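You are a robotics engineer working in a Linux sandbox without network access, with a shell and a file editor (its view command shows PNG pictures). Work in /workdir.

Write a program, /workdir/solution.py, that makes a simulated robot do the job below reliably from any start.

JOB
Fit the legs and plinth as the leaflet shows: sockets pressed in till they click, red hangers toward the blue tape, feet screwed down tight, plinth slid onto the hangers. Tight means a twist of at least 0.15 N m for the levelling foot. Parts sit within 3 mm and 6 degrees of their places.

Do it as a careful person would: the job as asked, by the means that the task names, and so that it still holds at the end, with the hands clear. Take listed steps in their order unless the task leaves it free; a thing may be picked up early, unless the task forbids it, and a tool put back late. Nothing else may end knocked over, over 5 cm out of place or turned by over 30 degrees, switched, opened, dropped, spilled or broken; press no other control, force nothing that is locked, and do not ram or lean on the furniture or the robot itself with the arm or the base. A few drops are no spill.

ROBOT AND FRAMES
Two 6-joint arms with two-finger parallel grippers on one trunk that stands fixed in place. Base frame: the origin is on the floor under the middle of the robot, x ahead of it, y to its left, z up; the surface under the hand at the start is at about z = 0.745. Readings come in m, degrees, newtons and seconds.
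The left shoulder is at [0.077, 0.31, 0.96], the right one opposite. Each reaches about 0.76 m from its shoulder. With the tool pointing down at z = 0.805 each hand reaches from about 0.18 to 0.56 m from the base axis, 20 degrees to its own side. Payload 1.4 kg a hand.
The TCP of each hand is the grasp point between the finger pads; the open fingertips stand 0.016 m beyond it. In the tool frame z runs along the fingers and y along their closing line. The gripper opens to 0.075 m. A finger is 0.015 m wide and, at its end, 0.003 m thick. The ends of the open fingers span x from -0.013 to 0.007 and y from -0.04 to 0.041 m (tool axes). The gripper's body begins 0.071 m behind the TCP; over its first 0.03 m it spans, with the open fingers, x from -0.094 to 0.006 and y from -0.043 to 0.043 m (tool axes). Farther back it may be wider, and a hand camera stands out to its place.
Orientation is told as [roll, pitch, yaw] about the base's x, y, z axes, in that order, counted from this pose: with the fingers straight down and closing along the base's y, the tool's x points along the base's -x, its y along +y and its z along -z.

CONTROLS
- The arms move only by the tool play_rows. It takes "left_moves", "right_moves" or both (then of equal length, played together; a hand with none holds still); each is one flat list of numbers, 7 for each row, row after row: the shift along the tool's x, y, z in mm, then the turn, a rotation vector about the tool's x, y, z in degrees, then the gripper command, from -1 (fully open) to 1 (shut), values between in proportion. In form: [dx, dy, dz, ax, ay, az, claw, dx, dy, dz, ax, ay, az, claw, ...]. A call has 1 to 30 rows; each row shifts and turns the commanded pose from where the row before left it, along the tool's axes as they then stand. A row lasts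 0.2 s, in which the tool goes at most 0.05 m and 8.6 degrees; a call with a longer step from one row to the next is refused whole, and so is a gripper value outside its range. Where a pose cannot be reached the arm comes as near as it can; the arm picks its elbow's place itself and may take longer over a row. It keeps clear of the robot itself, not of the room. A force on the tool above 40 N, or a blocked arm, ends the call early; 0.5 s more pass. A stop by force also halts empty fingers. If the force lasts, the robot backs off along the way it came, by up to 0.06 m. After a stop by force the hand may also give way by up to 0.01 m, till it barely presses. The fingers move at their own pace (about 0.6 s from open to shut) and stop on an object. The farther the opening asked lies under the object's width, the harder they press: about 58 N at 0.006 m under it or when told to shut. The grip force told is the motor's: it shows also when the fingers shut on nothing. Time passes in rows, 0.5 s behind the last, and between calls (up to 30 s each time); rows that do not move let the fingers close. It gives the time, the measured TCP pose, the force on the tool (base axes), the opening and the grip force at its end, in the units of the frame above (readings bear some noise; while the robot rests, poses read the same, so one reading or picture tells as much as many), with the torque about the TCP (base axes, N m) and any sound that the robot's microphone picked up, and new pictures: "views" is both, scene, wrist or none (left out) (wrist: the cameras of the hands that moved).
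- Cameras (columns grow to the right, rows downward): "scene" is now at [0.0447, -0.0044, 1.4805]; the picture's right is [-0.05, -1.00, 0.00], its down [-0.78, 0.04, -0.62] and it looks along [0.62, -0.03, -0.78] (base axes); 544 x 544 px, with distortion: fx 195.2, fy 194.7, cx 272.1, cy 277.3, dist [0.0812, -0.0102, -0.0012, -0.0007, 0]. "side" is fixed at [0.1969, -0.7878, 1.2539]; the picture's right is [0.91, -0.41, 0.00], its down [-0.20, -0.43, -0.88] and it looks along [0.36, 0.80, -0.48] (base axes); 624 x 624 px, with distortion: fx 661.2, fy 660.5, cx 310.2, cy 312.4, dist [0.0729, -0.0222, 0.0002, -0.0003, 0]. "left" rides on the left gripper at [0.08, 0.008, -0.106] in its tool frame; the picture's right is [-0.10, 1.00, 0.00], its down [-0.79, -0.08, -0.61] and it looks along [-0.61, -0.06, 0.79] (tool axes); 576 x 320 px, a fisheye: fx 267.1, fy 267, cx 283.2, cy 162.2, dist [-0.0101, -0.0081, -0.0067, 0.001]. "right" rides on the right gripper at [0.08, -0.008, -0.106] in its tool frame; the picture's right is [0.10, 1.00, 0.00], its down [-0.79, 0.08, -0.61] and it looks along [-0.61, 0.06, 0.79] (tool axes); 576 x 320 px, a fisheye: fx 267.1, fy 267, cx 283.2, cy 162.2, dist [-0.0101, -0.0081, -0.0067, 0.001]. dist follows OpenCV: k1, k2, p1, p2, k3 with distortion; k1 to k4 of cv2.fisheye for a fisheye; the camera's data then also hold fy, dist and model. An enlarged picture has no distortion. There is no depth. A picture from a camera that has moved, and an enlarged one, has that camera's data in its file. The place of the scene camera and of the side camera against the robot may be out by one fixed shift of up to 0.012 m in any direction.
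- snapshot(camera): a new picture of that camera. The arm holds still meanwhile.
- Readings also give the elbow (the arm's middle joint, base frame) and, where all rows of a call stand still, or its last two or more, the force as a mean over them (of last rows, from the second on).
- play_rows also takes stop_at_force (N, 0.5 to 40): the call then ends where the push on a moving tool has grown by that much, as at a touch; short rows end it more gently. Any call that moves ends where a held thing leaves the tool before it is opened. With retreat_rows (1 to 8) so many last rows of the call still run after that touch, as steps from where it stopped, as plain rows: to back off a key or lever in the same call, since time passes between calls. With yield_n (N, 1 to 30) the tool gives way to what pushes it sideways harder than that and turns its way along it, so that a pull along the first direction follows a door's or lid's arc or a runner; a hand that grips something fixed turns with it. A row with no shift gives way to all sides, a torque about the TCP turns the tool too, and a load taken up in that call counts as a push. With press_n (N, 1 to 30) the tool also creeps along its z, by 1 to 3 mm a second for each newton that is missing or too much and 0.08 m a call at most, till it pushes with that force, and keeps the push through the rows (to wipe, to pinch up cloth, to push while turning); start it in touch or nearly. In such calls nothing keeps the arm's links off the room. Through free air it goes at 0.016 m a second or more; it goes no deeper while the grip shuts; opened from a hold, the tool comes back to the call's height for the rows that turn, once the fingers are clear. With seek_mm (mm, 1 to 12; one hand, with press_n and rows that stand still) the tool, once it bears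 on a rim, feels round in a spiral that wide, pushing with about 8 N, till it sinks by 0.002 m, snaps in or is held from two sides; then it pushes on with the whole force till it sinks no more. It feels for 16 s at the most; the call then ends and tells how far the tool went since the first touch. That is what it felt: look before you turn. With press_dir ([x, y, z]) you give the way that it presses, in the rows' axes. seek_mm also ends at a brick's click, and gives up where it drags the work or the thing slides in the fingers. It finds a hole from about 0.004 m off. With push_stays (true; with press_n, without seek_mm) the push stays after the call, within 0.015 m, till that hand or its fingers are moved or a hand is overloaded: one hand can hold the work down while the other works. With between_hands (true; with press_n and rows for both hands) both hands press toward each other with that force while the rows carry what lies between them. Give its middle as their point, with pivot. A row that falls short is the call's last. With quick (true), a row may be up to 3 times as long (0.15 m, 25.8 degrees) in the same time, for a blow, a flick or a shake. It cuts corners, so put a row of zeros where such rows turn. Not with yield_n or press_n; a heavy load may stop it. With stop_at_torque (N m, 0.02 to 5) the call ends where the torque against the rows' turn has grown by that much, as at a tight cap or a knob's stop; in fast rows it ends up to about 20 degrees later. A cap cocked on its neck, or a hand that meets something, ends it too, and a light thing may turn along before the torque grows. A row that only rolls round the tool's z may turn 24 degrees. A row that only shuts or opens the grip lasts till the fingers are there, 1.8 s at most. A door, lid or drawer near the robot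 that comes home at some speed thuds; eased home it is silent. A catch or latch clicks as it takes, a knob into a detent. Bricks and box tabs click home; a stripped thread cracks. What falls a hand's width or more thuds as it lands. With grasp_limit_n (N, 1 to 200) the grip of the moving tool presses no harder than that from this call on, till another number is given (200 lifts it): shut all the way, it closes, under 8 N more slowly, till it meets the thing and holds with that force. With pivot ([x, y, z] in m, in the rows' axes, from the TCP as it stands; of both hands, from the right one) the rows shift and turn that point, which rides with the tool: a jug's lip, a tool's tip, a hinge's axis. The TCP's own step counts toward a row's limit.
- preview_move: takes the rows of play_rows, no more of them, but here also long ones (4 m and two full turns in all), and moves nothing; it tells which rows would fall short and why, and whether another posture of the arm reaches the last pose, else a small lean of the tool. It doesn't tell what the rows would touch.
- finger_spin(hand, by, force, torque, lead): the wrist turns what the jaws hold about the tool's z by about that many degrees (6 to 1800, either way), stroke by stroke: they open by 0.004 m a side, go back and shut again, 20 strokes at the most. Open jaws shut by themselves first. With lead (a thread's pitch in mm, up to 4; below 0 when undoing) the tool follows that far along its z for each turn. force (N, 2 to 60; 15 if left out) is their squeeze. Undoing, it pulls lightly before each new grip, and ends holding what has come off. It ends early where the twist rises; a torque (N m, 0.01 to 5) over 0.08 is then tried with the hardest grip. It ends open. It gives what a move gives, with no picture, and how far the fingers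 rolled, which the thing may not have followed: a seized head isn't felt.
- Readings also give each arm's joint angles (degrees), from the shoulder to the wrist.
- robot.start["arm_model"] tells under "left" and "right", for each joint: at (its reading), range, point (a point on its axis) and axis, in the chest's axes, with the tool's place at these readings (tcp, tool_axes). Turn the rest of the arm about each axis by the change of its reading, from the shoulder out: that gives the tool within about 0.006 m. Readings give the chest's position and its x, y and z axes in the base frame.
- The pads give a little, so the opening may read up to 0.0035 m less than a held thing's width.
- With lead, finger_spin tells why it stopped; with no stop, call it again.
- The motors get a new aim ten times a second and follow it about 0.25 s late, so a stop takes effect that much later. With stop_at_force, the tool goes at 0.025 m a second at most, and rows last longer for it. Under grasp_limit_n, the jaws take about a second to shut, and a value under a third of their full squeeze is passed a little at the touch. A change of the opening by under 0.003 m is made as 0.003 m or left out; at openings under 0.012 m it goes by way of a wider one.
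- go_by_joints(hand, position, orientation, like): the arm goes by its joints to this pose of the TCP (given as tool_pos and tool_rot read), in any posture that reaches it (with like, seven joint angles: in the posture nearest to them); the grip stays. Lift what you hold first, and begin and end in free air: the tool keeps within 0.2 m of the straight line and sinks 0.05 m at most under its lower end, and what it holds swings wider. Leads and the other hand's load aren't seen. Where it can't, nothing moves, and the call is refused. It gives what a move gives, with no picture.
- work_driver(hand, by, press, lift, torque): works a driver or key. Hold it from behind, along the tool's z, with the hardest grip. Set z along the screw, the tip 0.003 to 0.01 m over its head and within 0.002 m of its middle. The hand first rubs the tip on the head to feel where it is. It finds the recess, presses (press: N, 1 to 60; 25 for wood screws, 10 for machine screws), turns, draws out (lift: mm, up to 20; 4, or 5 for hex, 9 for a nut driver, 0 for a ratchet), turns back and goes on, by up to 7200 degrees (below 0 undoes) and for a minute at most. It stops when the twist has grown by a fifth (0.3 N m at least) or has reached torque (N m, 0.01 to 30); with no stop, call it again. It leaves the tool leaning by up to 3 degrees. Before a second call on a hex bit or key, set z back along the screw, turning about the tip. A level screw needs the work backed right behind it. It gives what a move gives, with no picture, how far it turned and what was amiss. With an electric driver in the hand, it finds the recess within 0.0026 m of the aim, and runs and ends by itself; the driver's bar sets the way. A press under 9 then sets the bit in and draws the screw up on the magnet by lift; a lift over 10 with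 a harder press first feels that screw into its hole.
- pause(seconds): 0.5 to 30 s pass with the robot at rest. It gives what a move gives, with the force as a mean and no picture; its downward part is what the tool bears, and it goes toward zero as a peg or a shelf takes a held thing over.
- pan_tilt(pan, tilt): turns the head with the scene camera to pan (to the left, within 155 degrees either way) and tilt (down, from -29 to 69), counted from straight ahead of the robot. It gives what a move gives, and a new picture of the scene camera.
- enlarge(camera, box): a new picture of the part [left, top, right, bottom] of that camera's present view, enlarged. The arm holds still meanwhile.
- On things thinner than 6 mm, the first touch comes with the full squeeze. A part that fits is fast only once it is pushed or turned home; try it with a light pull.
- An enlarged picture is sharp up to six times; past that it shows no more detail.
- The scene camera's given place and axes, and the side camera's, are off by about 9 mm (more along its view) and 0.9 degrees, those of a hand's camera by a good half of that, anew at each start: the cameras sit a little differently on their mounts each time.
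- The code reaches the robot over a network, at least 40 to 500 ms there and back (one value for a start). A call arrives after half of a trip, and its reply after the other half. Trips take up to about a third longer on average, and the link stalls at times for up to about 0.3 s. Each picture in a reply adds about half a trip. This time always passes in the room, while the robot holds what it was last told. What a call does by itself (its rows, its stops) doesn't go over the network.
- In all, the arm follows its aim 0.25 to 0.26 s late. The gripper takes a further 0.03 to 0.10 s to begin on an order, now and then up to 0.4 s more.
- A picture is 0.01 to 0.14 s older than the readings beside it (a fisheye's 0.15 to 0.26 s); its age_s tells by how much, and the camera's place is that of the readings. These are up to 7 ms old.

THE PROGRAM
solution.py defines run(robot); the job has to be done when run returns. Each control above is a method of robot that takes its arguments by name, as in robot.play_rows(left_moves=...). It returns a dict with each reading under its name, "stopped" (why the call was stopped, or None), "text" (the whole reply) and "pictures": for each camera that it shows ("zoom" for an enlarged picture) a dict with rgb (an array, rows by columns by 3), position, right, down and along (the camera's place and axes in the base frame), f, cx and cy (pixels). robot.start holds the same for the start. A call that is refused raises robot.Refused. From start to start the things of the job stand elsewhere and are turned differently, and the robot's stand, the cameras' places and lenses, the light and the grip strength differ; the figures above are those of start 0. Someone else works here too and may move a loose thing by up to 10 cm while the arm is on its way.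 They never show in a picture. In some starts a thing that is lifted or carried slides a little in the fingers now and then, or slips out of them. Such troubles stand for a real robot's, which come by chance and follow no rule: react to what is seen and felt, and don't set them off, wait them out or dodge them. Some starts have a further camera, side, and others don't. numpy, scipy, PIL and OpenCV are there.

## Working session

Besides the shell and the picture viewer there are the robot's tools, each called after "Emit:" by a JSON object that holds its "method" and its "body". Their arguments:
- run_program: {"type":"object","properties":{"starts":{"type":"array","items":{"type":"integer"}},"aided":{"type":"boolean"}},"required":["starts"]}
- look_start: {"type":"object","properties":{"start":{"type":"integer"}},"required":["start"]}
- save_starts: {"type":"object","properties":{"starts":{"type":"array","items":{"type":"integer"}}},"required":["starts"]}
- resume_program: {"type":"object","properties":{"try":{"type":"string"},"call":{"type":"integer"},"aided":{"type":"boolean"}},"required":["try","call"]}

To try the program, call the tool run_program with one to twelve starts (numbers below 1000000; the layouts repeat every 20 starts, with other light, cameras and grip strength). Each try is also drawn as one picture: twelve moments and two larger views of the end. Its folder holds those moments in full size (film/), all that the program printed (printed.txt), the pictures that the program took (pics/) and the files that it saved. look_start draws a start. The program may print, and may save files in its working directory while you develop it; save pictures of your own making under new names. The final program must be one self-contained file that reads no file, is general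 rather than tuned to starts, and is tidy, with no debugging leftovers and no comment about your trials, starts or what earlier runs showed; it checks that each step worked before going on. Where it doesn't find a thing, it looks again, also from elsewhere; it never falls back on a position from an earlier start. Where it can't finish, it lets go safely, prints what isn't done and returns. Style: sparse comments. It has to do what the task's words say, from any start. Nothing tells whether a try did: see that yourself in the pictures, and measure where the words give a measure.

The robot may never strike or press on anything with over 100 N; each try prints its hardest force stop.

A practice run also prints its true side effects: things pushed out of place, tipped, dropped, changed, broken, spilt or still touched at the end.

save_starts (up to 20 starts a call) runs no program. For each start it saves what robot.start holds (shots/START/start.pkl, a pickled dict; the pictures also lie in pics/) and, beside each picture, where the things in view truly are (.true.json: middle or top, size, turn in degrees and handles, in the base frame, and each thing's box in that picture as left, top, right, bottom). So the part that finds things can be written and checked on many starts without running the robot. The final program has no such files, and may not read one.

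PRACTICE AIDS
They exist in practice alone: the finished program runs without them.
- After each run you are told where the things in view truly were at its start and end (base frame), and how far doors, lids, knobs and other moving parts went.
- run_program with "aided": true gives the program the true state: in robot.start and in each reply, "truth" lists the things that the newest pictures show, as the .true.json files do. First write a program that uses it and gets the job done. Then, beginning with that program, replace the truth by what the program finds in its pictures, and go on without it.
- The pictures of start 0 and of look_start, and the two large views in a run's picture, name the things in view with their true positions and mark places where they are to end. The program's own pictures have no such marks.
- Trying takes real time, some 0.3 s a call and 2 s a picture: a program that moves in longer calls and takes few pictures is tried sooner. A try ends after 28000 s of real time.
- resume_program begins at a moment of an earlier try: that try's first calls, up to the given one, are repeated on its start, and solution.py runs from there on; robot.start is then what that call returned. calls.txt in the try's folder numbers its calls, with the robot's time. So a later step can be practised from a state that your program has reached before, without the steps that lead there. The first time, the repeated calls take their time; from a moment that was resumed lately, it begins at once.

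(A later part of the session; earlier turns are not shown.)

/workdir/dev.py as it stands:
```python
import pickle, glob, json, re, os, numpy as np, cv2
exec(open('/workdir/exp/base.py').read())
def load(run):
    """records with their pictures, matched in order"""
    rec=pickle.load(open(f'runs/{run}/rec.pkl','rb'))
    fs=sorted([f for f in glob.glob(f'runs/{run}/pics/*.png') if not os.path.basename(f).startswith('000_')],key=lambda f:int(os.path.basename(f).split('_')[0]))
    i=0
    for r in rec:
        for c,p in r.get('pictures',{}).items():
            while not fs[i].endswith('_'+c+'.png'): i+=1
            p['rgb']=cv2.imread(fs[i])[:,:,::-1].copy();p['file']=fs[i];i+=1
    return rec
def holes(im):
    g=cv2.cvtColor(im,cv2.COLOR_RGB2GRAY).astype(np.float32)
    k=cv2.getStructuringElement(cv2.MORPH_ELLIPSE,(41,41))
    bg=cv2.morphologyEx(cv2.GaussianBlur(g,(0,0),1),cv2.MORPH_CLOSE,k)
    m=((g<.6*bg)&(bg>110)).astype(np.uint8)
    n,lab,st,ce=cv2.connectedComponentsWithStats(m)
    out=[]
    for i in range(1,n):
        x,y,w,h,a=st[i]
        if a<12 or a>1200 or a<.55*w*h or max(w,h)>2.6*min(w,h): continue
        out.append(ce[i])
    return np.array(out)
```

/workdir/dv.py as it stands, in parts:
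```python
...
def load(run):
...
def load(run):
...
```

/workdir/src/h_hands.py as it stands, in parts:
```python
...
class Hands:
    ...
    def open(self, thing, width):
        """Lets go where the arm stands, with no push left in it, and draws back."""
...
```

```bash
cd /workdir && cat src/g_plan.py exp/dev.py; cat lg.sh
```

```text
# ---------------------------------------------------------------- choosing grips and ways

PAD = shift(1.5 * MM, 0, 10 * MM)
PLAY = 13 * MM
# Where the pads meet each part (mm), the yaw of their closing line, the width there (mm) and a cost.
CONTACTS = {
    SOCKET: [((0, 0, 13.5), 0, 34.5, 0), ((0, 0, 2), 0, 50, 8)],
    POST: [((0, 0, 48), 0, 26, 0), ((0, 0, 64), 0, 26, 1), ((0, 0, 32), 0, 26, 1), ((0, 0, 15), 0, 26, 2)],
    HANGER: [((0, 0, 12), 90, 34.9, 0), ((0, 0, 12), -90, 34.9, 0), ((0, 7.7, 12), 0, 50.2, 2), ((0, 7.7, 12), 180, 50.2, 2)],
    FOOT: [((0, 0, 22), 0, 42.4, 0)],
    PLINTH: [((x, 8, 72), yaw, 16, abs(x) / 25) for x in (0, 25, -25, 50, -50) for yaw in (0, 180)],
}
# How high over its seat each part first touches.
TOUCH = {SOCKET: 10 * MM, POST: 21.9 * MM, HANGER: 56.1 * MM, FOOT: 14 * MM, PLINTH: 19.5 * MM}
MARGINS = {TRAY: 0, BOARD: 0, LEAFLET: 8 * MM}
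MAT = (0.016, 0.0)
REGRIP = 7.0


class Bulk:
    """Things as boxes, to tell how much room they leave."""

    def __init__(self, things, margin=None):
        self.boxes = []
        for thing in things:
            grow = MARGINS.get(thing.kind, 1.5 * MM if thing.place else 3 * MM) if margin is None else margin
            for centre, half, radius in thing.kind.boxes:
                T = thing.T @ pose(None, centre)
                self.boxes.append((T, half, radius, grow, np.abs(T[:3, :3]) @ (half + [radius, radius, 0]) + grow))

    def gap(self, P, radii=0.0, reach=10 * MM, over=None):
        """The least gap, up to `reach`, that each set of balls leaves. With `over`, all lower than that is left out."""
        flat, radii = P.reshape(-1, 3), np.broadcast_to(radii, P.shape[:-1]).ravel()
        gaps = np.full(len(flat), float(reach)) if over is not None else np.minimum(flat[:, 2] - TABLE_Z - radii, reach)
        for T, half, radius, grow, extent in self.boxes:
            if over is not None and T[2, 3] + extent[2] < over:
                continue
            near = np.nonzero(np.abs(flat[:, 1] - T[1, 3]) < extent[1] + reach + radii)[0]
            near = near[(np.abs(flat[near] - T[:3, 3]) < extent + reach + radii[near, None]).all(1)]
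            x, y, z = (np.abs((flat[near] - T[:3, 3]) @ T[:3, :3]) - half).T
            side = np.hypot(np.maximum(x, 0), np.maximum(y, 0)) + np.minimum(np.maximum(x, y), 0) - radius
            apart = np.hypot(np.maximum(side, 0), np.maximum(z, 0)) + np.minimum(np.maximum(side, z), 0)
            gaps[near] = np.minimum(gaps[near], apart - grow - radii[near])
        return gaps.reshape(P.shape[:-1]).min(-1)

    def room(self, tools, balls, reach=10 * MM):
        """The gap that the hand leaves at each tool pose."""
        tools = np.asarray(tools)
        return self.gap(balls[..., :3] @ np.swapaxes(tools[..., :3, :3], -1, -2) + tools[..., None, :3, 3], balls[..., 3], reach)


def freedom(arm, tools, rise=0.0):
    """Roughly the degrees that the arm has left to its nearest limit."""
    tools = np.array(tools)
    tools[..., :3, 3] += UP * rise - arm.errors[12:15] * MM
    q = joints(arm.hand, tools) - arm.errors[:6]
    return np.minimum(slack(q), (q[..., 2] - 28) / 1.6)


def strain(arm, tools, rise=0.0):
    """The cost of the arm's posture at each tool pose, and a little above it."""
    free = np.minimum(freedom(arm, tools), freedom(arm, tools, rise))
    lean = np.degrees(np.arccos(np.clip(-np.asarray(tools)[..., 2, 2], -1, 1)))
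    return np.where((free > 3) & (lean < 72), (lean / 22)**2 + (np.maximum(0, 20 - free) / 7)**2, np.inf)


def crowding(gap):
    return np.where(gap > 0.8 * MM, (np.maximum(0, 8 * MM - gap) / (4 * MM))**2, np.inf)


def lifted(arm, T, z=None):
    """T at the height z, drawn in and leaned as far as the elbow and the wrist demand."""
    T = T if z is None else raised(T, z - T[2, 3])
    for _ in range(15):
        q = joints(arm.hand, T) - arm.errors[:6]
        inward = unit([0.06 - T[0, 3], 0.3 * SIDE[arm.hand] - T[1, 3], 0])
        T = nudged(T, np.r_[inward * 6 * MM * (q[2] < 36), np.cross(UP, inward) * 0.03 * (q[3] > 84)])
    return T


class Grips:
    """Tool poses in a part's axes, each with the turns that make no difference to the part."""

    def __init__(self, kind, arms, rows=None):
        if rows is None:
            own = Bulk([Thing(kind, shift(z=1))], 0)
            rows = [(shift(*np.array(point) * MM) @ rot("z", yaw) @ rot("y", tilt) @ DOWN @ inv(PAD), width * MM, cost)
                    for point, yaw, width, cost in CONTACTS[kind] for tilt in np.arange(-180, 180, 7.5)]
            rows = [r for r in rows if own.room(raised(r[0], 1), hand_balls("left", r[1], r[1] + PLAY)) > 1 * MM]
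        self.kind, self.arms = kind, arms
        self.tools = kind.same @ np.array([r[0] for r in rows])[:, None]
        self.widths, self.costs = np.array([r[1:] for r in rows]).T
        self.balls = {arm: np.array([hand_balls(arm.hand, w, w + PLAY) for w in self.widths]) for arm in arms}

    def strains(self, arm, T, fitting):
        tools = T @ self.tools
        cost = strain(arm, tools, TOUCH[self.kind] + 15 * MM if fitting else 30 * MM) + self.costs[:, None]
        if fitting:
            sight = np.degrees(np.arccos(np.clip(0.61 * tools[..., 2, 0] - 0.79 * tools[..., 2, 2], -1, 1)))
            cost = 2 * cost + (np.maximum(0, sight - 55) / 8)**2
        if fitting and self.kind is SOCKET:
            wrist = tools[..., :2, 3] + tools[..., :2, :3] @ [-0.044, 0, -0.22]
            cost += (np.linalg.norm(wrist - T[:2, 3], axis=-1) / 0.05)**2
        if fitting and self.kind is FOOT:
            cost += (8 / np.maximum(np.isfinite(cost).sum(1, keepdims=True), 0.5))**2
        return np.where(cost < 40, cost, np.inf)

    def rate(self, T, bulk, fitting=False):
        """The cost of holding the part at T, by arm, grip and turn."""
        costs = np.array([self.strains(arm, T, fitting) for arm in self.arms])
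        for arm, cost in zip(self.arms, costs):
            grip, spin = np.nonzero(np.isfinite(cost))
            if len(grip):
                cost[grip, spin] += crowding(bulk.room(T @ self.tools[grip, spin], self.balls[arm][grip]))
        return costs


class Move:
    """Take the thing, its pose being counted as `start`, with the tool at G in its axes, and bring it to `goal`."""

    def __init__(self, cost, arm=None, thing=None, start=None, G=None, width=None, goal=None, last=True):
        self.cost, self.arm, self.thing, self.start = cost, arm, thing, start
        self.G, self.width, self.goal, self.last = G, width, goal, last


def cheapest(moves):
    return min(moves, key=lambda m: m.cost, default=Move(np.inf))


class Planner:
    def __init__(self, scene, arms):
        self.scene, self.arms = scene, arms
        self.grips = {kind: Grips(kind, arms) for kind in PARTS}

    def bulk(self, *without):
        return Bulk([thing for thing in self.scene.things if thing not in without])

    def spots(self, kind, turns, bulk, keep_clear=None):
        """Level, roomy poses to put a part down at, with a cost. With keep_clear, away from the floor and from that."""
        scene, found = self.scene, []
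        grid = [(x, y, 0) for x in np.arange(-0.125, 0.13, 0.03) for y in np.arange(-0.48, 0.481, 0.03)]
        grid = apply(scene.tray.T, [p for p in grid if abs(p[0] - MAT[0]) > 0.15 or abs(p[1] - MAT[1]) > 0.165])
        if keep_clear is None:
            grid = np.r_[grid, apply(scene.board.T, [(x * MM, y * MM, 0) for x in (-20, 0, 20) for y in (-85, -50, -12, 30, 70)])]
        grid[:, 2] = scene.ground(grid)
        tall = bulk.gap(grid[:, None] + UP * 0.025, 0, 0.1, over=0.78)
        far = [np.hypot(grid[:, 0] - 0.06, grid[:, 1] - 0.3 * SIDE[arm.hand]) for arm in self.arms]
        left, right = (np.maximum(np.abs(d - 0.35) - 0.06, 0) / 0.04 for d in far)
        for R in turns:
            R = moved(R, -apply(R, kind.shape.middle))
            R = raised(R, -apply(R, kind.shape.corners)[:, 2].min())
            P = apply(R, kind.shape.points[::5])
            under = P[P[:, 2] < 6 * MM] * [1, 1, 0]
            rim = grid[:, None] + under + unit(under) * 10 * MM
            fine = np.ptp(scene.ground(rim.reshape(-1, 3)).reshape(len(grid), -1), axis=1) == 0
            for z in set(grid[fine, 2]):
                here = fine & (grid[:, 2] == z)
                fine[here] = bulk.gap(grid[here, None] + P, 0, 12 * MM, over=z + 3 * MM) > 9 * MM
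            if keep_clear is not None and fine.any():
                fine[fine] = keep_clear.gap(grid[fine, None] + P, 0, 0.04, over=0) > 0.035
            cost = np.where(fine, (0.1 - tall) / 0.025, np.inf)
            chosen = set()
            for ease in (left + right, 2 * left, 2 * right):
                first = np.argmin(cost + ease)
                chosen |= {first, np.argmin(cost + ease + 9 * (np.linalg.norm(grid - grid[first], axis=1) < 0.06))}
            found += [(moved(R, grid[i]), cost[i] / 2) for i in sorted(chosen) if fine[i]]
        return found

    def route(self, thing, goals, bulk, fitting, turns=()):
        """The first move of the cheapest way to one of the goals, perhaps by way of putting the thing down."""
        grips = self.grips[thing.kind]
        start = grips.rate(thing.T, bulk)
        if not goals or not np.isfinite(start).any():
            return Move(np.inf)
        stops = goals + self.spots(thing.kind, turns, bulk) if len(turns) else goals
        rates = [grips.rate(T, bulk, fitting and i < len(goals)) for i, (T, _) in enumerate(stops)]
        holding, extra = np.array([r.min(-1) for r in rates]), np.array([cost for _, cost in stops])
        ending = np.arange(len(stops)) < len(goals)
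        onward = np.where(ending, extra, np.inf)
        for _ in range(3):
            in_hand = (holding + onward[:, None, None]).min(0)
            onward = np.where(ending, extra, (holding + in_hand).min((1, 2)) + extra + REGRIP)
        total = start.min(-1) + holding + onward[:, None, None]
        stop, arm, grip = np.unravel_index(total.argmin(), total.shape)
        taken, put = start[arm, grip].argmin(), rates[stop][arm, grip].argmin()
        G = grips.tools[grip, put]
        return Move(total.min(), self.arms[arm], thing, thing.T @ grips.tools[grip, taken] @ inv(G), G, grips.widths[grip],
                    stops[stop][0], ending[stop])

    def intruders(self, kind, T, margin):
        """The loose things that lie where a thing of this kind is to be."""
        bulk = Bulk([Thing(kind, T)], margin)
        return [thing for thing in self.scene.loose if bulk.gap(apply(thing.T, thing.kind.shape.points), over=0) < 0]

    def out_of_the_way(self, thing, *boards):
        kind, bulk = thing.kind, self.bulk(thing)
        keep_clear = Bulk([Thing(BOARD, T) for T in (self.scene.board.T, *boards)] + [thing], 10 * MM)
        for rests in (kind.rests[:1], kind.rests):
            goals = self.spots(kind, [T for rest in rests for T in kind.lying(rest, 30)], bulk, keep_clear)
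            move = self.route(thing, goals, bulk, False)
            if move.cost < np.inf:
                break
        move.last = False
        return move

    def towards(self, place, begun=None):
        """The next move that brings a part to the place, or clears the way for one."""
        kind, seat = place.kind, self.scene.board.T @ place.T
        things = [thing for thing in self.scene.loose if thing.kind is kind]
        for thing in self.intruders(kind, seat, 6 * MM):
            if thing.kind is not kind or len(things) > 1:
                return self.out_of_the_way(thing)
        best = cheapest(self.route(thing, [(seat, 0)], self.bulk(thing), True) for thing in things)
        things.sort(key=lambda t: self.grips[kind].rate(t.T, self.bulk(t)).min() + 3 * (t.T[2, 2] < 0.9) - 9 * (t is begun))
        for rests, enough in ((kind.rests[:1], REGRIP + 5), (kind.rests, np.inf)):
            turns = [T for rest in rests for T in kind.lying(rest, 15 if len(kind.same) > 2 and len(rests) == 1 else 30)]
            for thing in things:
                if best.cost < enough:
                    return best
                move = self.route(thing, [(seat, 0)], self.bulk(thing), True, turns)
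                best = cheapest([best, move])
                if move.cost < np.inf:
                    return best
        return best if best.cost < np.inf else self.make_room(things, seat)

    def make_room(self, things, seat):
        """Moves a neighbour that keeps the hand from the parts or from their place."""
        wanted = []
        for T, thing in [(seat, None)] + [(thing.T, thing) for thing in things]:
            def rate(*without):
                return self.grips[things[0].kind].rate(T, self.bulk(thing, *without), thing is None).min()

            now, alone = min(rate(), 50), rate(*self.scene.loose)
            for other in self.scene.loose:
                apart = size(other.middle - T[:3, 3])
                if other is not thing and apart < 0.22 and alone < now - 3:
                    wanted.append((min(rate(other), 50) - now + 10 * apart, other))
        for _, other in sorted(wanted, key=lambda w: w[0]):
            move = self.out_of_the_way(other)
            if move.cost < np.inf:
                return move
        return Move(np.inf)

    def hold_for(self, thing, *poses, fitting=False):
        """The best grip on a fitted thing, good also with the floor at each of the given poses."""
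        grips = self.grips[thing.kind]
        cost = grips.rate(thing.T, self.bulk(thing), fitting)
        for T in poses:
            cost += [grips.strains(arm, T @ thing.place.at, False) for arm in self.arms]
        arm, grip, spin = np.unravel_index(cost.argmin(), cost.shape)
        return Move(cost.min(), self.arms[arm], thing, thing.T, grips.tools[grip, spin], grips.widths[grip])

    def better_board(self):
        """Poses of the floor at which the rest of the work is much easier than now, the best first."""
        scene, now = self.scene, self.scene.board.T
        todo = [p for p in scene.places if not p.done and p.kind in (SOCKET, FOOT, PLINTH)]

        def effort(B):
            return sum(min(60, *(self.grips[p.kind].strains(arm, B @ p.T, True).min() for arm in self.arms)) for p in todo)

        present, found = effort(now), []
        fixed, rim = Bulk([scene.tray, scene.leaflet]), BOARD.shape.points[:170] - UP * 0.012
        for dx, dy, yaw in itertools.product(np.arange(-0.1, 0.03, 0.02), np.arange(-0.04, 0.05, 0.02), range(-30, 31, 10)):
            B = moved(now, [dx, dy, 0]) @ rot("z", yaw)
            price = 8 + math.hypot(dx, dy) / 0.03 + abs(yaw) / 8
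            on_mat = np.abs(apply(inv(scene.tray.T), B[:3, 3])[:2] - MAT).max() < 0.085
            if on_mat and price + len(todo) < present and fixed.gap(apply(B, rim), over=TRAY_Z + 3 * MM) > 6 * MM:
                found.append((effort(B) + price, B))
        log("  board effort", present, min([cost for cost, _ in found], default=0))  #DBG
        return [B for cost, B in sorted(found, key=lambda f: f[0])[:12] if cost < present]

    def way(self, arm, start, goal, balls, bulk):
        """Two raised poses between which the arm can swing clear of everything."""
        best = None
        for z in np.arange(min(start[2, 3], goal[2, 3]), 1.06, 0.02):
            a, b = (lifted(arm, T, z) if z > T[2, 3] + 1e-6 else T for T in (start, goal))
            qa, qb = joints(arm.hand, a), joints(arm.hand, b)
            tools = [links(arm.hand, qa + (qb - qa) * t)[6] for t in np.linspace(0, 1, 3 + int(np.abs(qb - qa).max() / 4))]
            gaps = bulk.room(tools, balls, 20 * MM)
            wanted = np.minimum(18 * MM, 8 * MM + 0.3 * np.linalg.norm(np.array(tools)[:, :3, 3] - goal[:3, 3], axis=1))
            short = (wanted - gaps).max()
            if best is None or short < best[0] - 1 * MM:
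                best = short, a, b
            if short <= 0:
                break
        return best[1:]

    def stroke(self, foot):
        """The arm, the grip and the span of yaw (degrees) that turn a foot the farthest clockwise in one go."""
        grips, bulk, best = self.grips[FOOT], self.bulk(foot), (0, None, None, 0)
        T = pose(None, foot.T[:3, 3])
        for arm, costs in zip(self.arms, grips.rate(T, bulk)):
            for tools, cost in zip(grips.tools, costs):
                for first in np.nonzero(np.isfinite(cost))[0]:
                    run = cost[first - np.arange(11)]
                    worth = np.arange(11) / (4 + np.maximum.accumulate(run))
                    if worth.max() > best[0]:
                        best = worth.max(), arm, tools[first], 15 * worth.argmax()
        return best[1:]


import pickle, traceback, time
np.set_printoptions(precision=2, suppress=True, linewidth=250)
LOG=open('log.txt','w');DBG=[0];CUR={}
def log(*a):
    r=CUR.get('r');print(f"[{len(r.rec)-1} {r.clock:.0f}]" if r else '',*[np.round(x,3 if np.abs(x).max()<1.001 and np.ndim(x) else 2) if isinstance(x,(np.ndarray,float)) else x for x in a],file=LOG,flush=True)
def mmdeg(x): return x*np.r_[[1000]*3,[57.3]*3]
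def _draw(name,view,items,blockers=()):
    im=(255*(view.rgb/255.)**.6).astype(np.uint8)[:,:,::-1].copy()
    for sh,T in items:
        P,u,n=seen_edges(sh,T,view,blockers)
        for q in u: cv2.circle(im,(int(round(q[0]*8)),int(round(q[1]*8))),8,(0,255,0),-1,cv2.LINE_AA,3)
    DBG[0]+=1;cv2.putText(im,f'{DBG[0]} {name}',(4,22),0,.7,(255,255,0),2)
    cv2.imwrite(f'dbg_{DBG[0]:03d}_{name.replace(" ","_")}.jpg',im,[1,85]);return DBG[0]
def dbg(name,view,shape,T,found,blockers=()):
    log(f'    #{_draw(name,view,[(shape,found.T)],blockers)}',name,f'{found.support:.2f}/{found.count}',np.round(mmdeg(offset(T,found.T)),1))
def dbg_scene(s):
    log(f'    #{_draw("scene",s.view,[(t.kind.shape,t.T) for t in s.things])} SURVEY board',s.board.T[:2,3],yaw_of(s.board.T),s.board_fit.support,'missing',[s.missing(k) for k in PARTS],[(t.kind.name,t.info[0],round(float(t.info[2]),2)) for t in s.loose if t.info[2]<.76])
class Recorder:
    def __init__(s, robot):
        s._r, s.start, s.Refused, s.rec, s.clock = robot, robot.start, robot.Refused, [], 0
        s._keep('start', {}, robot.start)
    def _keep(s, name, k, r):
        s.clock=r.get('clock',s.clock)
        s.rec.append(dict(call=name, args=k, **{a: (v if a != 'pictures' else {c: {x: y for x, y in p.items() if x != 'rgb'} for c, p in v.items()}) for a, v in r.items()}))
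        if r.get('heard') or r.get('stopped'): log('      !',name,r.get('heard'),r.get('stopped'))
        if 'out of reach' in r.get('text',''): log('      !',[l[:170] for l in r['text'].split('\n') if 'out of reach' in l])
        if s.clock>LIMIT: raise SystemError('time')
    def __getattr__(s, name):
        def f(**k):
            r = getattr(s._r, name)(**k); s._keep(name, k, r)
            return r
        return f
    def save(s): pickle.dump(s.rec, open('rec.pkl', 'wb'))
LIMIT=1700
_run=run
def run(robot):
    r=CUR['r']=Recorder(robot);t0=time.time()
    try: _run(r)
    except Exception: log(traceback.format_exc())
    finally: log('END real',time.time()-t0,'cpu',time.process_time());r.save()
STATES={}
def state_of(job):
    s=job.scene
    return dict(arms=[(a.errors,a.mount,a.ordered,a.claw,{k:(v if k!='rgb' else np.zeros(v.shape,np.uint8)[:,:,:0]) for k,v in a.lens.items()}) for a in job.arms],arm=job.arms.index(job.arm) if job.arm else None,
      fix=s.fix,board=s.board.T,tray=s.tray.T,leaflet=s.leaflet.T,loose=[(t.kind.name,t.T) for t in s.loose],places=[(bool(p.thing),p.at,p.done) for p in s.places])
_step=Job.step
def _logged_step(job,place,begun):
    n=len(CUR['r'].rec)-1;STATES[n]=state_of(job);pickle.dump(STATES,open('states.pkl','wb'))
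    log('STEP',place.kind.name,job.scene.places.index(place))
    return _step(job,place,begun)
Job.step=_logged_step
#!/bin/sh
# lg.sh RUN [from] [to] : compact log
f=runs/$1/log.txt
awk -v a=${2:-0} -v b=${3:-99999} '{n=substr($1,2)+0; if(substr($1,1,1)!="["||(n>=a&&n<=b))print}' $f | sed -e 's/  */ /g; s/\[ /[/g; s/ \]/]/g; s/stopped in row//g; s/the commanded pose is now the measured one//g' | cut -c1-${W:-200}
```

View /workdir/start0/pics/000_side.png

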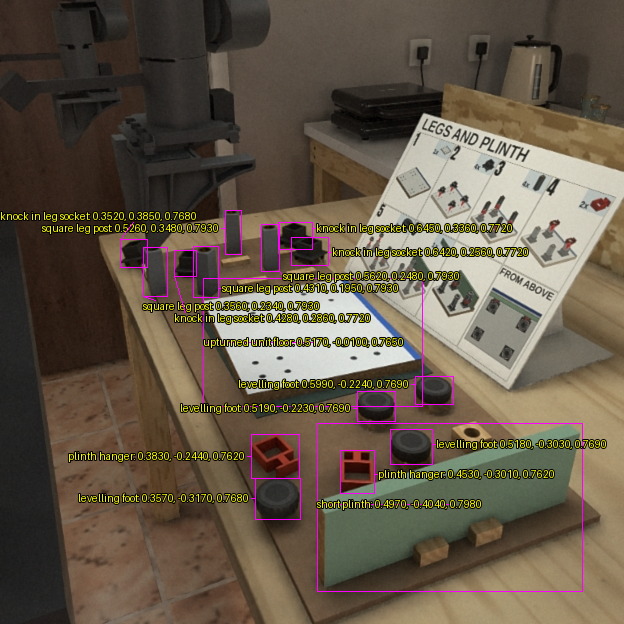

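```bash
cd /workdir && cat mock.py | head -120; cat exp/e10.py; ls runs | tail -20
```

```text
import sys,glob,pickle,time,traceback,os
for _f in sorted(glob.glob('/workdir/src/*.py')): exec(compile(open(_f).read(),_f,'exec'))
np.set_printoptions(precision=2,suppress=True,linewidth=200)
VERB=os.environ.get('V');OUT=[]
def log(*a):
    if VERB: print(*a)
    if a[0]=='MOVE': OUT.append(f"{a[1][0].upper()}{a[2][:2]}{'' if a[4] else '~'}{a[3]:.0f}")
    if a[0] in('TROUBLE','DRAG','HIT','REACH'): OUT.append(' '.join(map(str,a)))
def dbg(*a,**k): pass
def dbg_scene(*a): pass
def mmdeg(x): return x*np.r_[[1000]*3,[57.3]*3]
KN={k.name:k for k in PARTS+(BOARD,TRAY,LEAFLET)}
class Mock:
    def __init__(s,n):
        s.start=pickle.load(open(f'shots/{n}/start.pkl','rb'));s.things=[Thing(KN[k],T) for k,T in pickle.load(open(f'shots/scene{n}.pkl','rb'))]
        s.board=[t for t in s.things if t.kind is BOARD][0];s.cmd={h:Arm(s,h).read for h in SIDE};s.T=dict(s.cmd);s.w={h:.075 for h in SIDE};s.held={};s.on={};s.clock=0;s.calls=0;s.pics=0;s.hits=set();s.P=places()
    def reply(s,**k):
        r=dict(stopped=None,text='');s.calls+=1
        for h in SIDE:
            r.update({h+'_tool_pos':s.T[h][:3,3],h+'_tool_rot':Rotation.from_matrix((s.T[h]@DOWN)[:3,:3]).as_euler('xyz',degrees=True),h+'_width':s.w[h],h+'_ft_force':[0,0,0],h+'_ft_torque':[0,0,0],h+'_grip_force':0})
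        r.update(k);return r
    def enlarge(s,camera,box):
        s.pics+=1;return s.reply(pictures={'zoom':dict(rgb=np.zeros((8,8,3)),f=1,cx=4,cy=4)})
    def seat(s,t):
        for p in s.P:
            T=s.board.T@p.T
            if p.kind is t.kind and size((t.T-T)[:2,3])<.012 and t.T[2,2]>.9: return T
    def play_rows(s,stop_at_torque=None,grasp_limit_n=None,**k):
        (key,rows),=k.items();h=key[:-6];rows=np.reshape(rows,(-1,7));extra={};s.clock+=.7+.2*len(rows)
        assert 1<=len(rows)<=30 and np.linalg.norm(rows[:,:3],axis=1).max()<=50 and np.linalg.norm(rows[:,3:6],axis=1).max()<=8.6
        for r in rows:
            old=s.T[h];s.cmd[h]=s.cmd[h]@pose(turn(np.radians(r[3:6])),r[:3]*MM);T=s.cmd[h];w=.0375*(1-r[6])
            q=joints(h,T)
            if slack(q)<-1 and ('R',s.calls) not in s.hits: s.hits.add(('R',s.calls));log('REACH',np.round(q))
            if h in s.held and w>s.w[h]:
                t=s.held.pop(h)[0];S=s.seat(t)
                if S is not None:
                    if t not in s.on: t.T=raised(S,.0105 if t.kind is FOOT else 0)
                    s.on[t]=inv(s.board.T)@t.T
            if h in s.held:
                t,H=s.held[h]
                if t in s.on and t.kind is FOOT:
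                    gap=t.T[2,3]-s.seat(t)[2,3]+offset(old,T)[5]/6.28*.003
                    t.T=raised(t.T,max(gap,0)-(t.T[2,3]-s.seat(t)[2,3]))
                    if gap<0: s.cmd[h]=old;extra['stopped']='torque';break
                elif t in s.on:
                    B=T@H@inv(s.on[t]);s.board.T=pose(level(B),[*B[:2,3],BOARD_Z])
                    for u in s.on: u.T=s.board.T@s.on[u]
                else:
                    t.T=T@H;S=s.seat(t);z=(S[2,3] if S is not None else JOB.scene.grounded(t.kind.shape,t.T)[2,3])-t.T[2,3]
                    if z>0: T=raised(T,z);t.T=T@H
                    if z>.02 and t.kind is SOCKET: extra['heard']='snap'
            else:
                s.w[h]=w
                if w<.001:
                    c=(T@PAD)[:3,3];t=min([t for t in s.things if t.kind in PARTS],key=lambda t:Bulk([t],0).gap(c[None],reach=1,over=0))
                    G=inv(t.T)@T;s.w[h]=.016 if t.kind is PLINTH else .0424 if t.kind is FOOT else .026 if t.kind is POST else (.0502 if abs(G[1,1])>.7 else .0349) if t.kind is HANGER else (.0345 if (G@PAD)[2,3]>.006 else .05);s.held[h]=(t,inv(T)@t.T)
            s.T[h]=T
            b=hand_balls(h,s.w[h],s.w[h]);b[:,3]=np.maximum(0,b[:,3]-.004);mine=s.held.get(h,[None])[0]
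            for t in s.things:
                if t is not mine and size(t.middle-T[:3,3])<.45:
                    P=apply(T,b[:,:3]);g=Bulk([t],0).gap(P,b[:,3],over=0)
                    if mine and mine not in s.on and s.seat(mine) is None and t.kind not in(TRAY,BOARD): g=min(g,Bulk([t],0).gap(apply(mine.T,mine.kind.shape.points[::4]),over=0))
                    if g<-.001 and (s.calls,t) not in s.hits: s.hits.add((s.calls,t));log('HIT',t.kind.name,f'{g*1000:.0f}',[f.name for f in traceback.extract_stack()][-5:-3])
        return s.reply(**extra)
def search(shape,guesses,*a,**k):
    if not hasattr(shape,'corners'): return Fit(np.eye(4),1,99)
    c=[t for t in R.things if t.kind.shape is shape] or [R.board];t=min(c,key=lambda t:size((t.T-guesses[0])[:3,3]))
    return Fit(nearest_alike(t.kind,t.T,guesses[0]),1,99)
def right_way_round(kind,T,*a): return T
def survey(s):
    s.loose=[Thing(t.kind,t.T) for t in R.things if t.kind in PARTS and t not in R.on]
    s.tray,s.leaflet=[[Thing(t.kind,t.T) for t in R.things if t.kind is k][0] for k in(TRAY,LEAFLET)];s.board=s.board or Thing(BOARD,R.board.T);s.move_board(R.board.T);R.pics+=8
Scene.survey=survey
Arm.pushing=lambda s,order,force,at=None,twist=None: raised(order,force[2]*.0012)
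Arm.learn=lambda *a:None
for n in map(int,sys.argv[1:]):
    R=Mock(n);OUT.clear();t0=time.time()
    if os.environ.get('PRE'): exec(os.environ['PRE'])
    try: JOB=Job(R);JOB.work()
    except Exception: OUT.append(traceback.format_exc())
    print(n,f'{time.time()-t0:.0f}s sim {R.clock:.0f} calls {R.calls} pics {R.pics} done {sum(p.done for p in JOB.scene.places)}:',' '.join(OUT),flush=True)

def _exp(robot):
    import re
    arm=Arm(robot,'left');other=Arm(robot,'right')
    other.play(other.swing(other.ordered, pointing((0.1,-0.53,0.98),-80)))
    arm.play(arm.swing(arm.ordered,ready(arm)))
    def gbj(T):
        r=arm.reply;c=robot.clock
        try:
            x=robot.go_by_joints(hand='left',position=[float(v) for v in T[:3,3]],orientation=[float(v) for v in Rotation.from_matrix((T@DOWN)[:3,:3]).as_euler('xyz',degrees=True)],like=r['left_joint angles'])
            arm.note(x);arm.ordered=T;log('gbj',robot.clock-c,mmdeg(offset(T,arm.read)),[l for l in x['text'].split('\n') if not re.match('left_|right_|chest|head|clock',l)])
        except robot.Refused as e: log('refused',e)
    gbj(arm.read);gbj(arm.read);gbj(raised(arm.read,-0.02));gbj(ready(arm))
    arm.play([raised(arm.ordered,0.03)]);log(mmdeg(offset(arm.ordered,arm.read)))
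    res=[]
    for z in (0.79,0.87):
      for y in (-0.1,0,0.1,0.2):
        for yaw,lean,cant in ((0,0,0),(0,15,0),(0,30,0),(0,-15,0),(-90,0,0),(-90,25,0),(-45,0,0),(-45,25,0),(60,0,0),(-140,0,0),(-140,-20,0)):
            if z>0.8 and lean: continue
            Ts=[pointing((0.36,y,0.95),yaw,lean,cant)]+[pointing((x,y,z),yaw,lean,cant) for x in np.arange(0.36,0.08,-0.01)]
            rows=[];o=arm.ordered
            for T in Ts[:30]:
                st,o=inv(o)@T,T;rows+=[*st[:3,3]/MM,*np.degrees(turn_of(st)),-1]
            try: t=robot.preview_move(left_moves=[float(v) for v in rows])['text']
            except robot.Refused as e: t='REF '+str(e)
            res.append((z,y,yaw,lean,cant,t))
    pickle.dump(res,open('prev.pkl','wb'));log(res[0][-1]);log(res[12][-1])
_run=_exp
009_start43
009_start44
009_start55
009_start8
010_start18
011_start18
012_start10
012_start13
012_start17
012_start18
013_start10
013_start18
013_start6
014_start0
014_start15
014_start19
014_start2
014_start3
014_start6
015_start15
```

```bash
cd /workdir && grep -h "dragged\|! " runs/014_start*/log.txt | sed -e 's/  */ /g' | cut -c1-170 | awk 'NR%6==1' | head -24; python3 - <<'E'
import pickle
r=pickle.load(open('runs/014_start19/rec.pkl','rb'))
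print([ (i,x['heard']) for i,x in enumerate(r) if x.get('heard')][:8]); print([k for k in r[200].keys()])
E
cp -r src src_v1
```

```text
[70 115] ! play_rows snap None
[76 146] ! ["left hand out of reach, approached as far as the arm can: row 4 (row 4: the arm would meet the robot's body; short by 0.005 m and 1.0 degrees)"]
[187 312] dragged [11.72 2.54 0. 0. 0. -0.22] [3.5 3.4 5. ]
[(158, 'snap')]
['call', 'args', 'stopped', 'text', '3.81 times; it has an f, cx and cy of its own', 'pictures']
```

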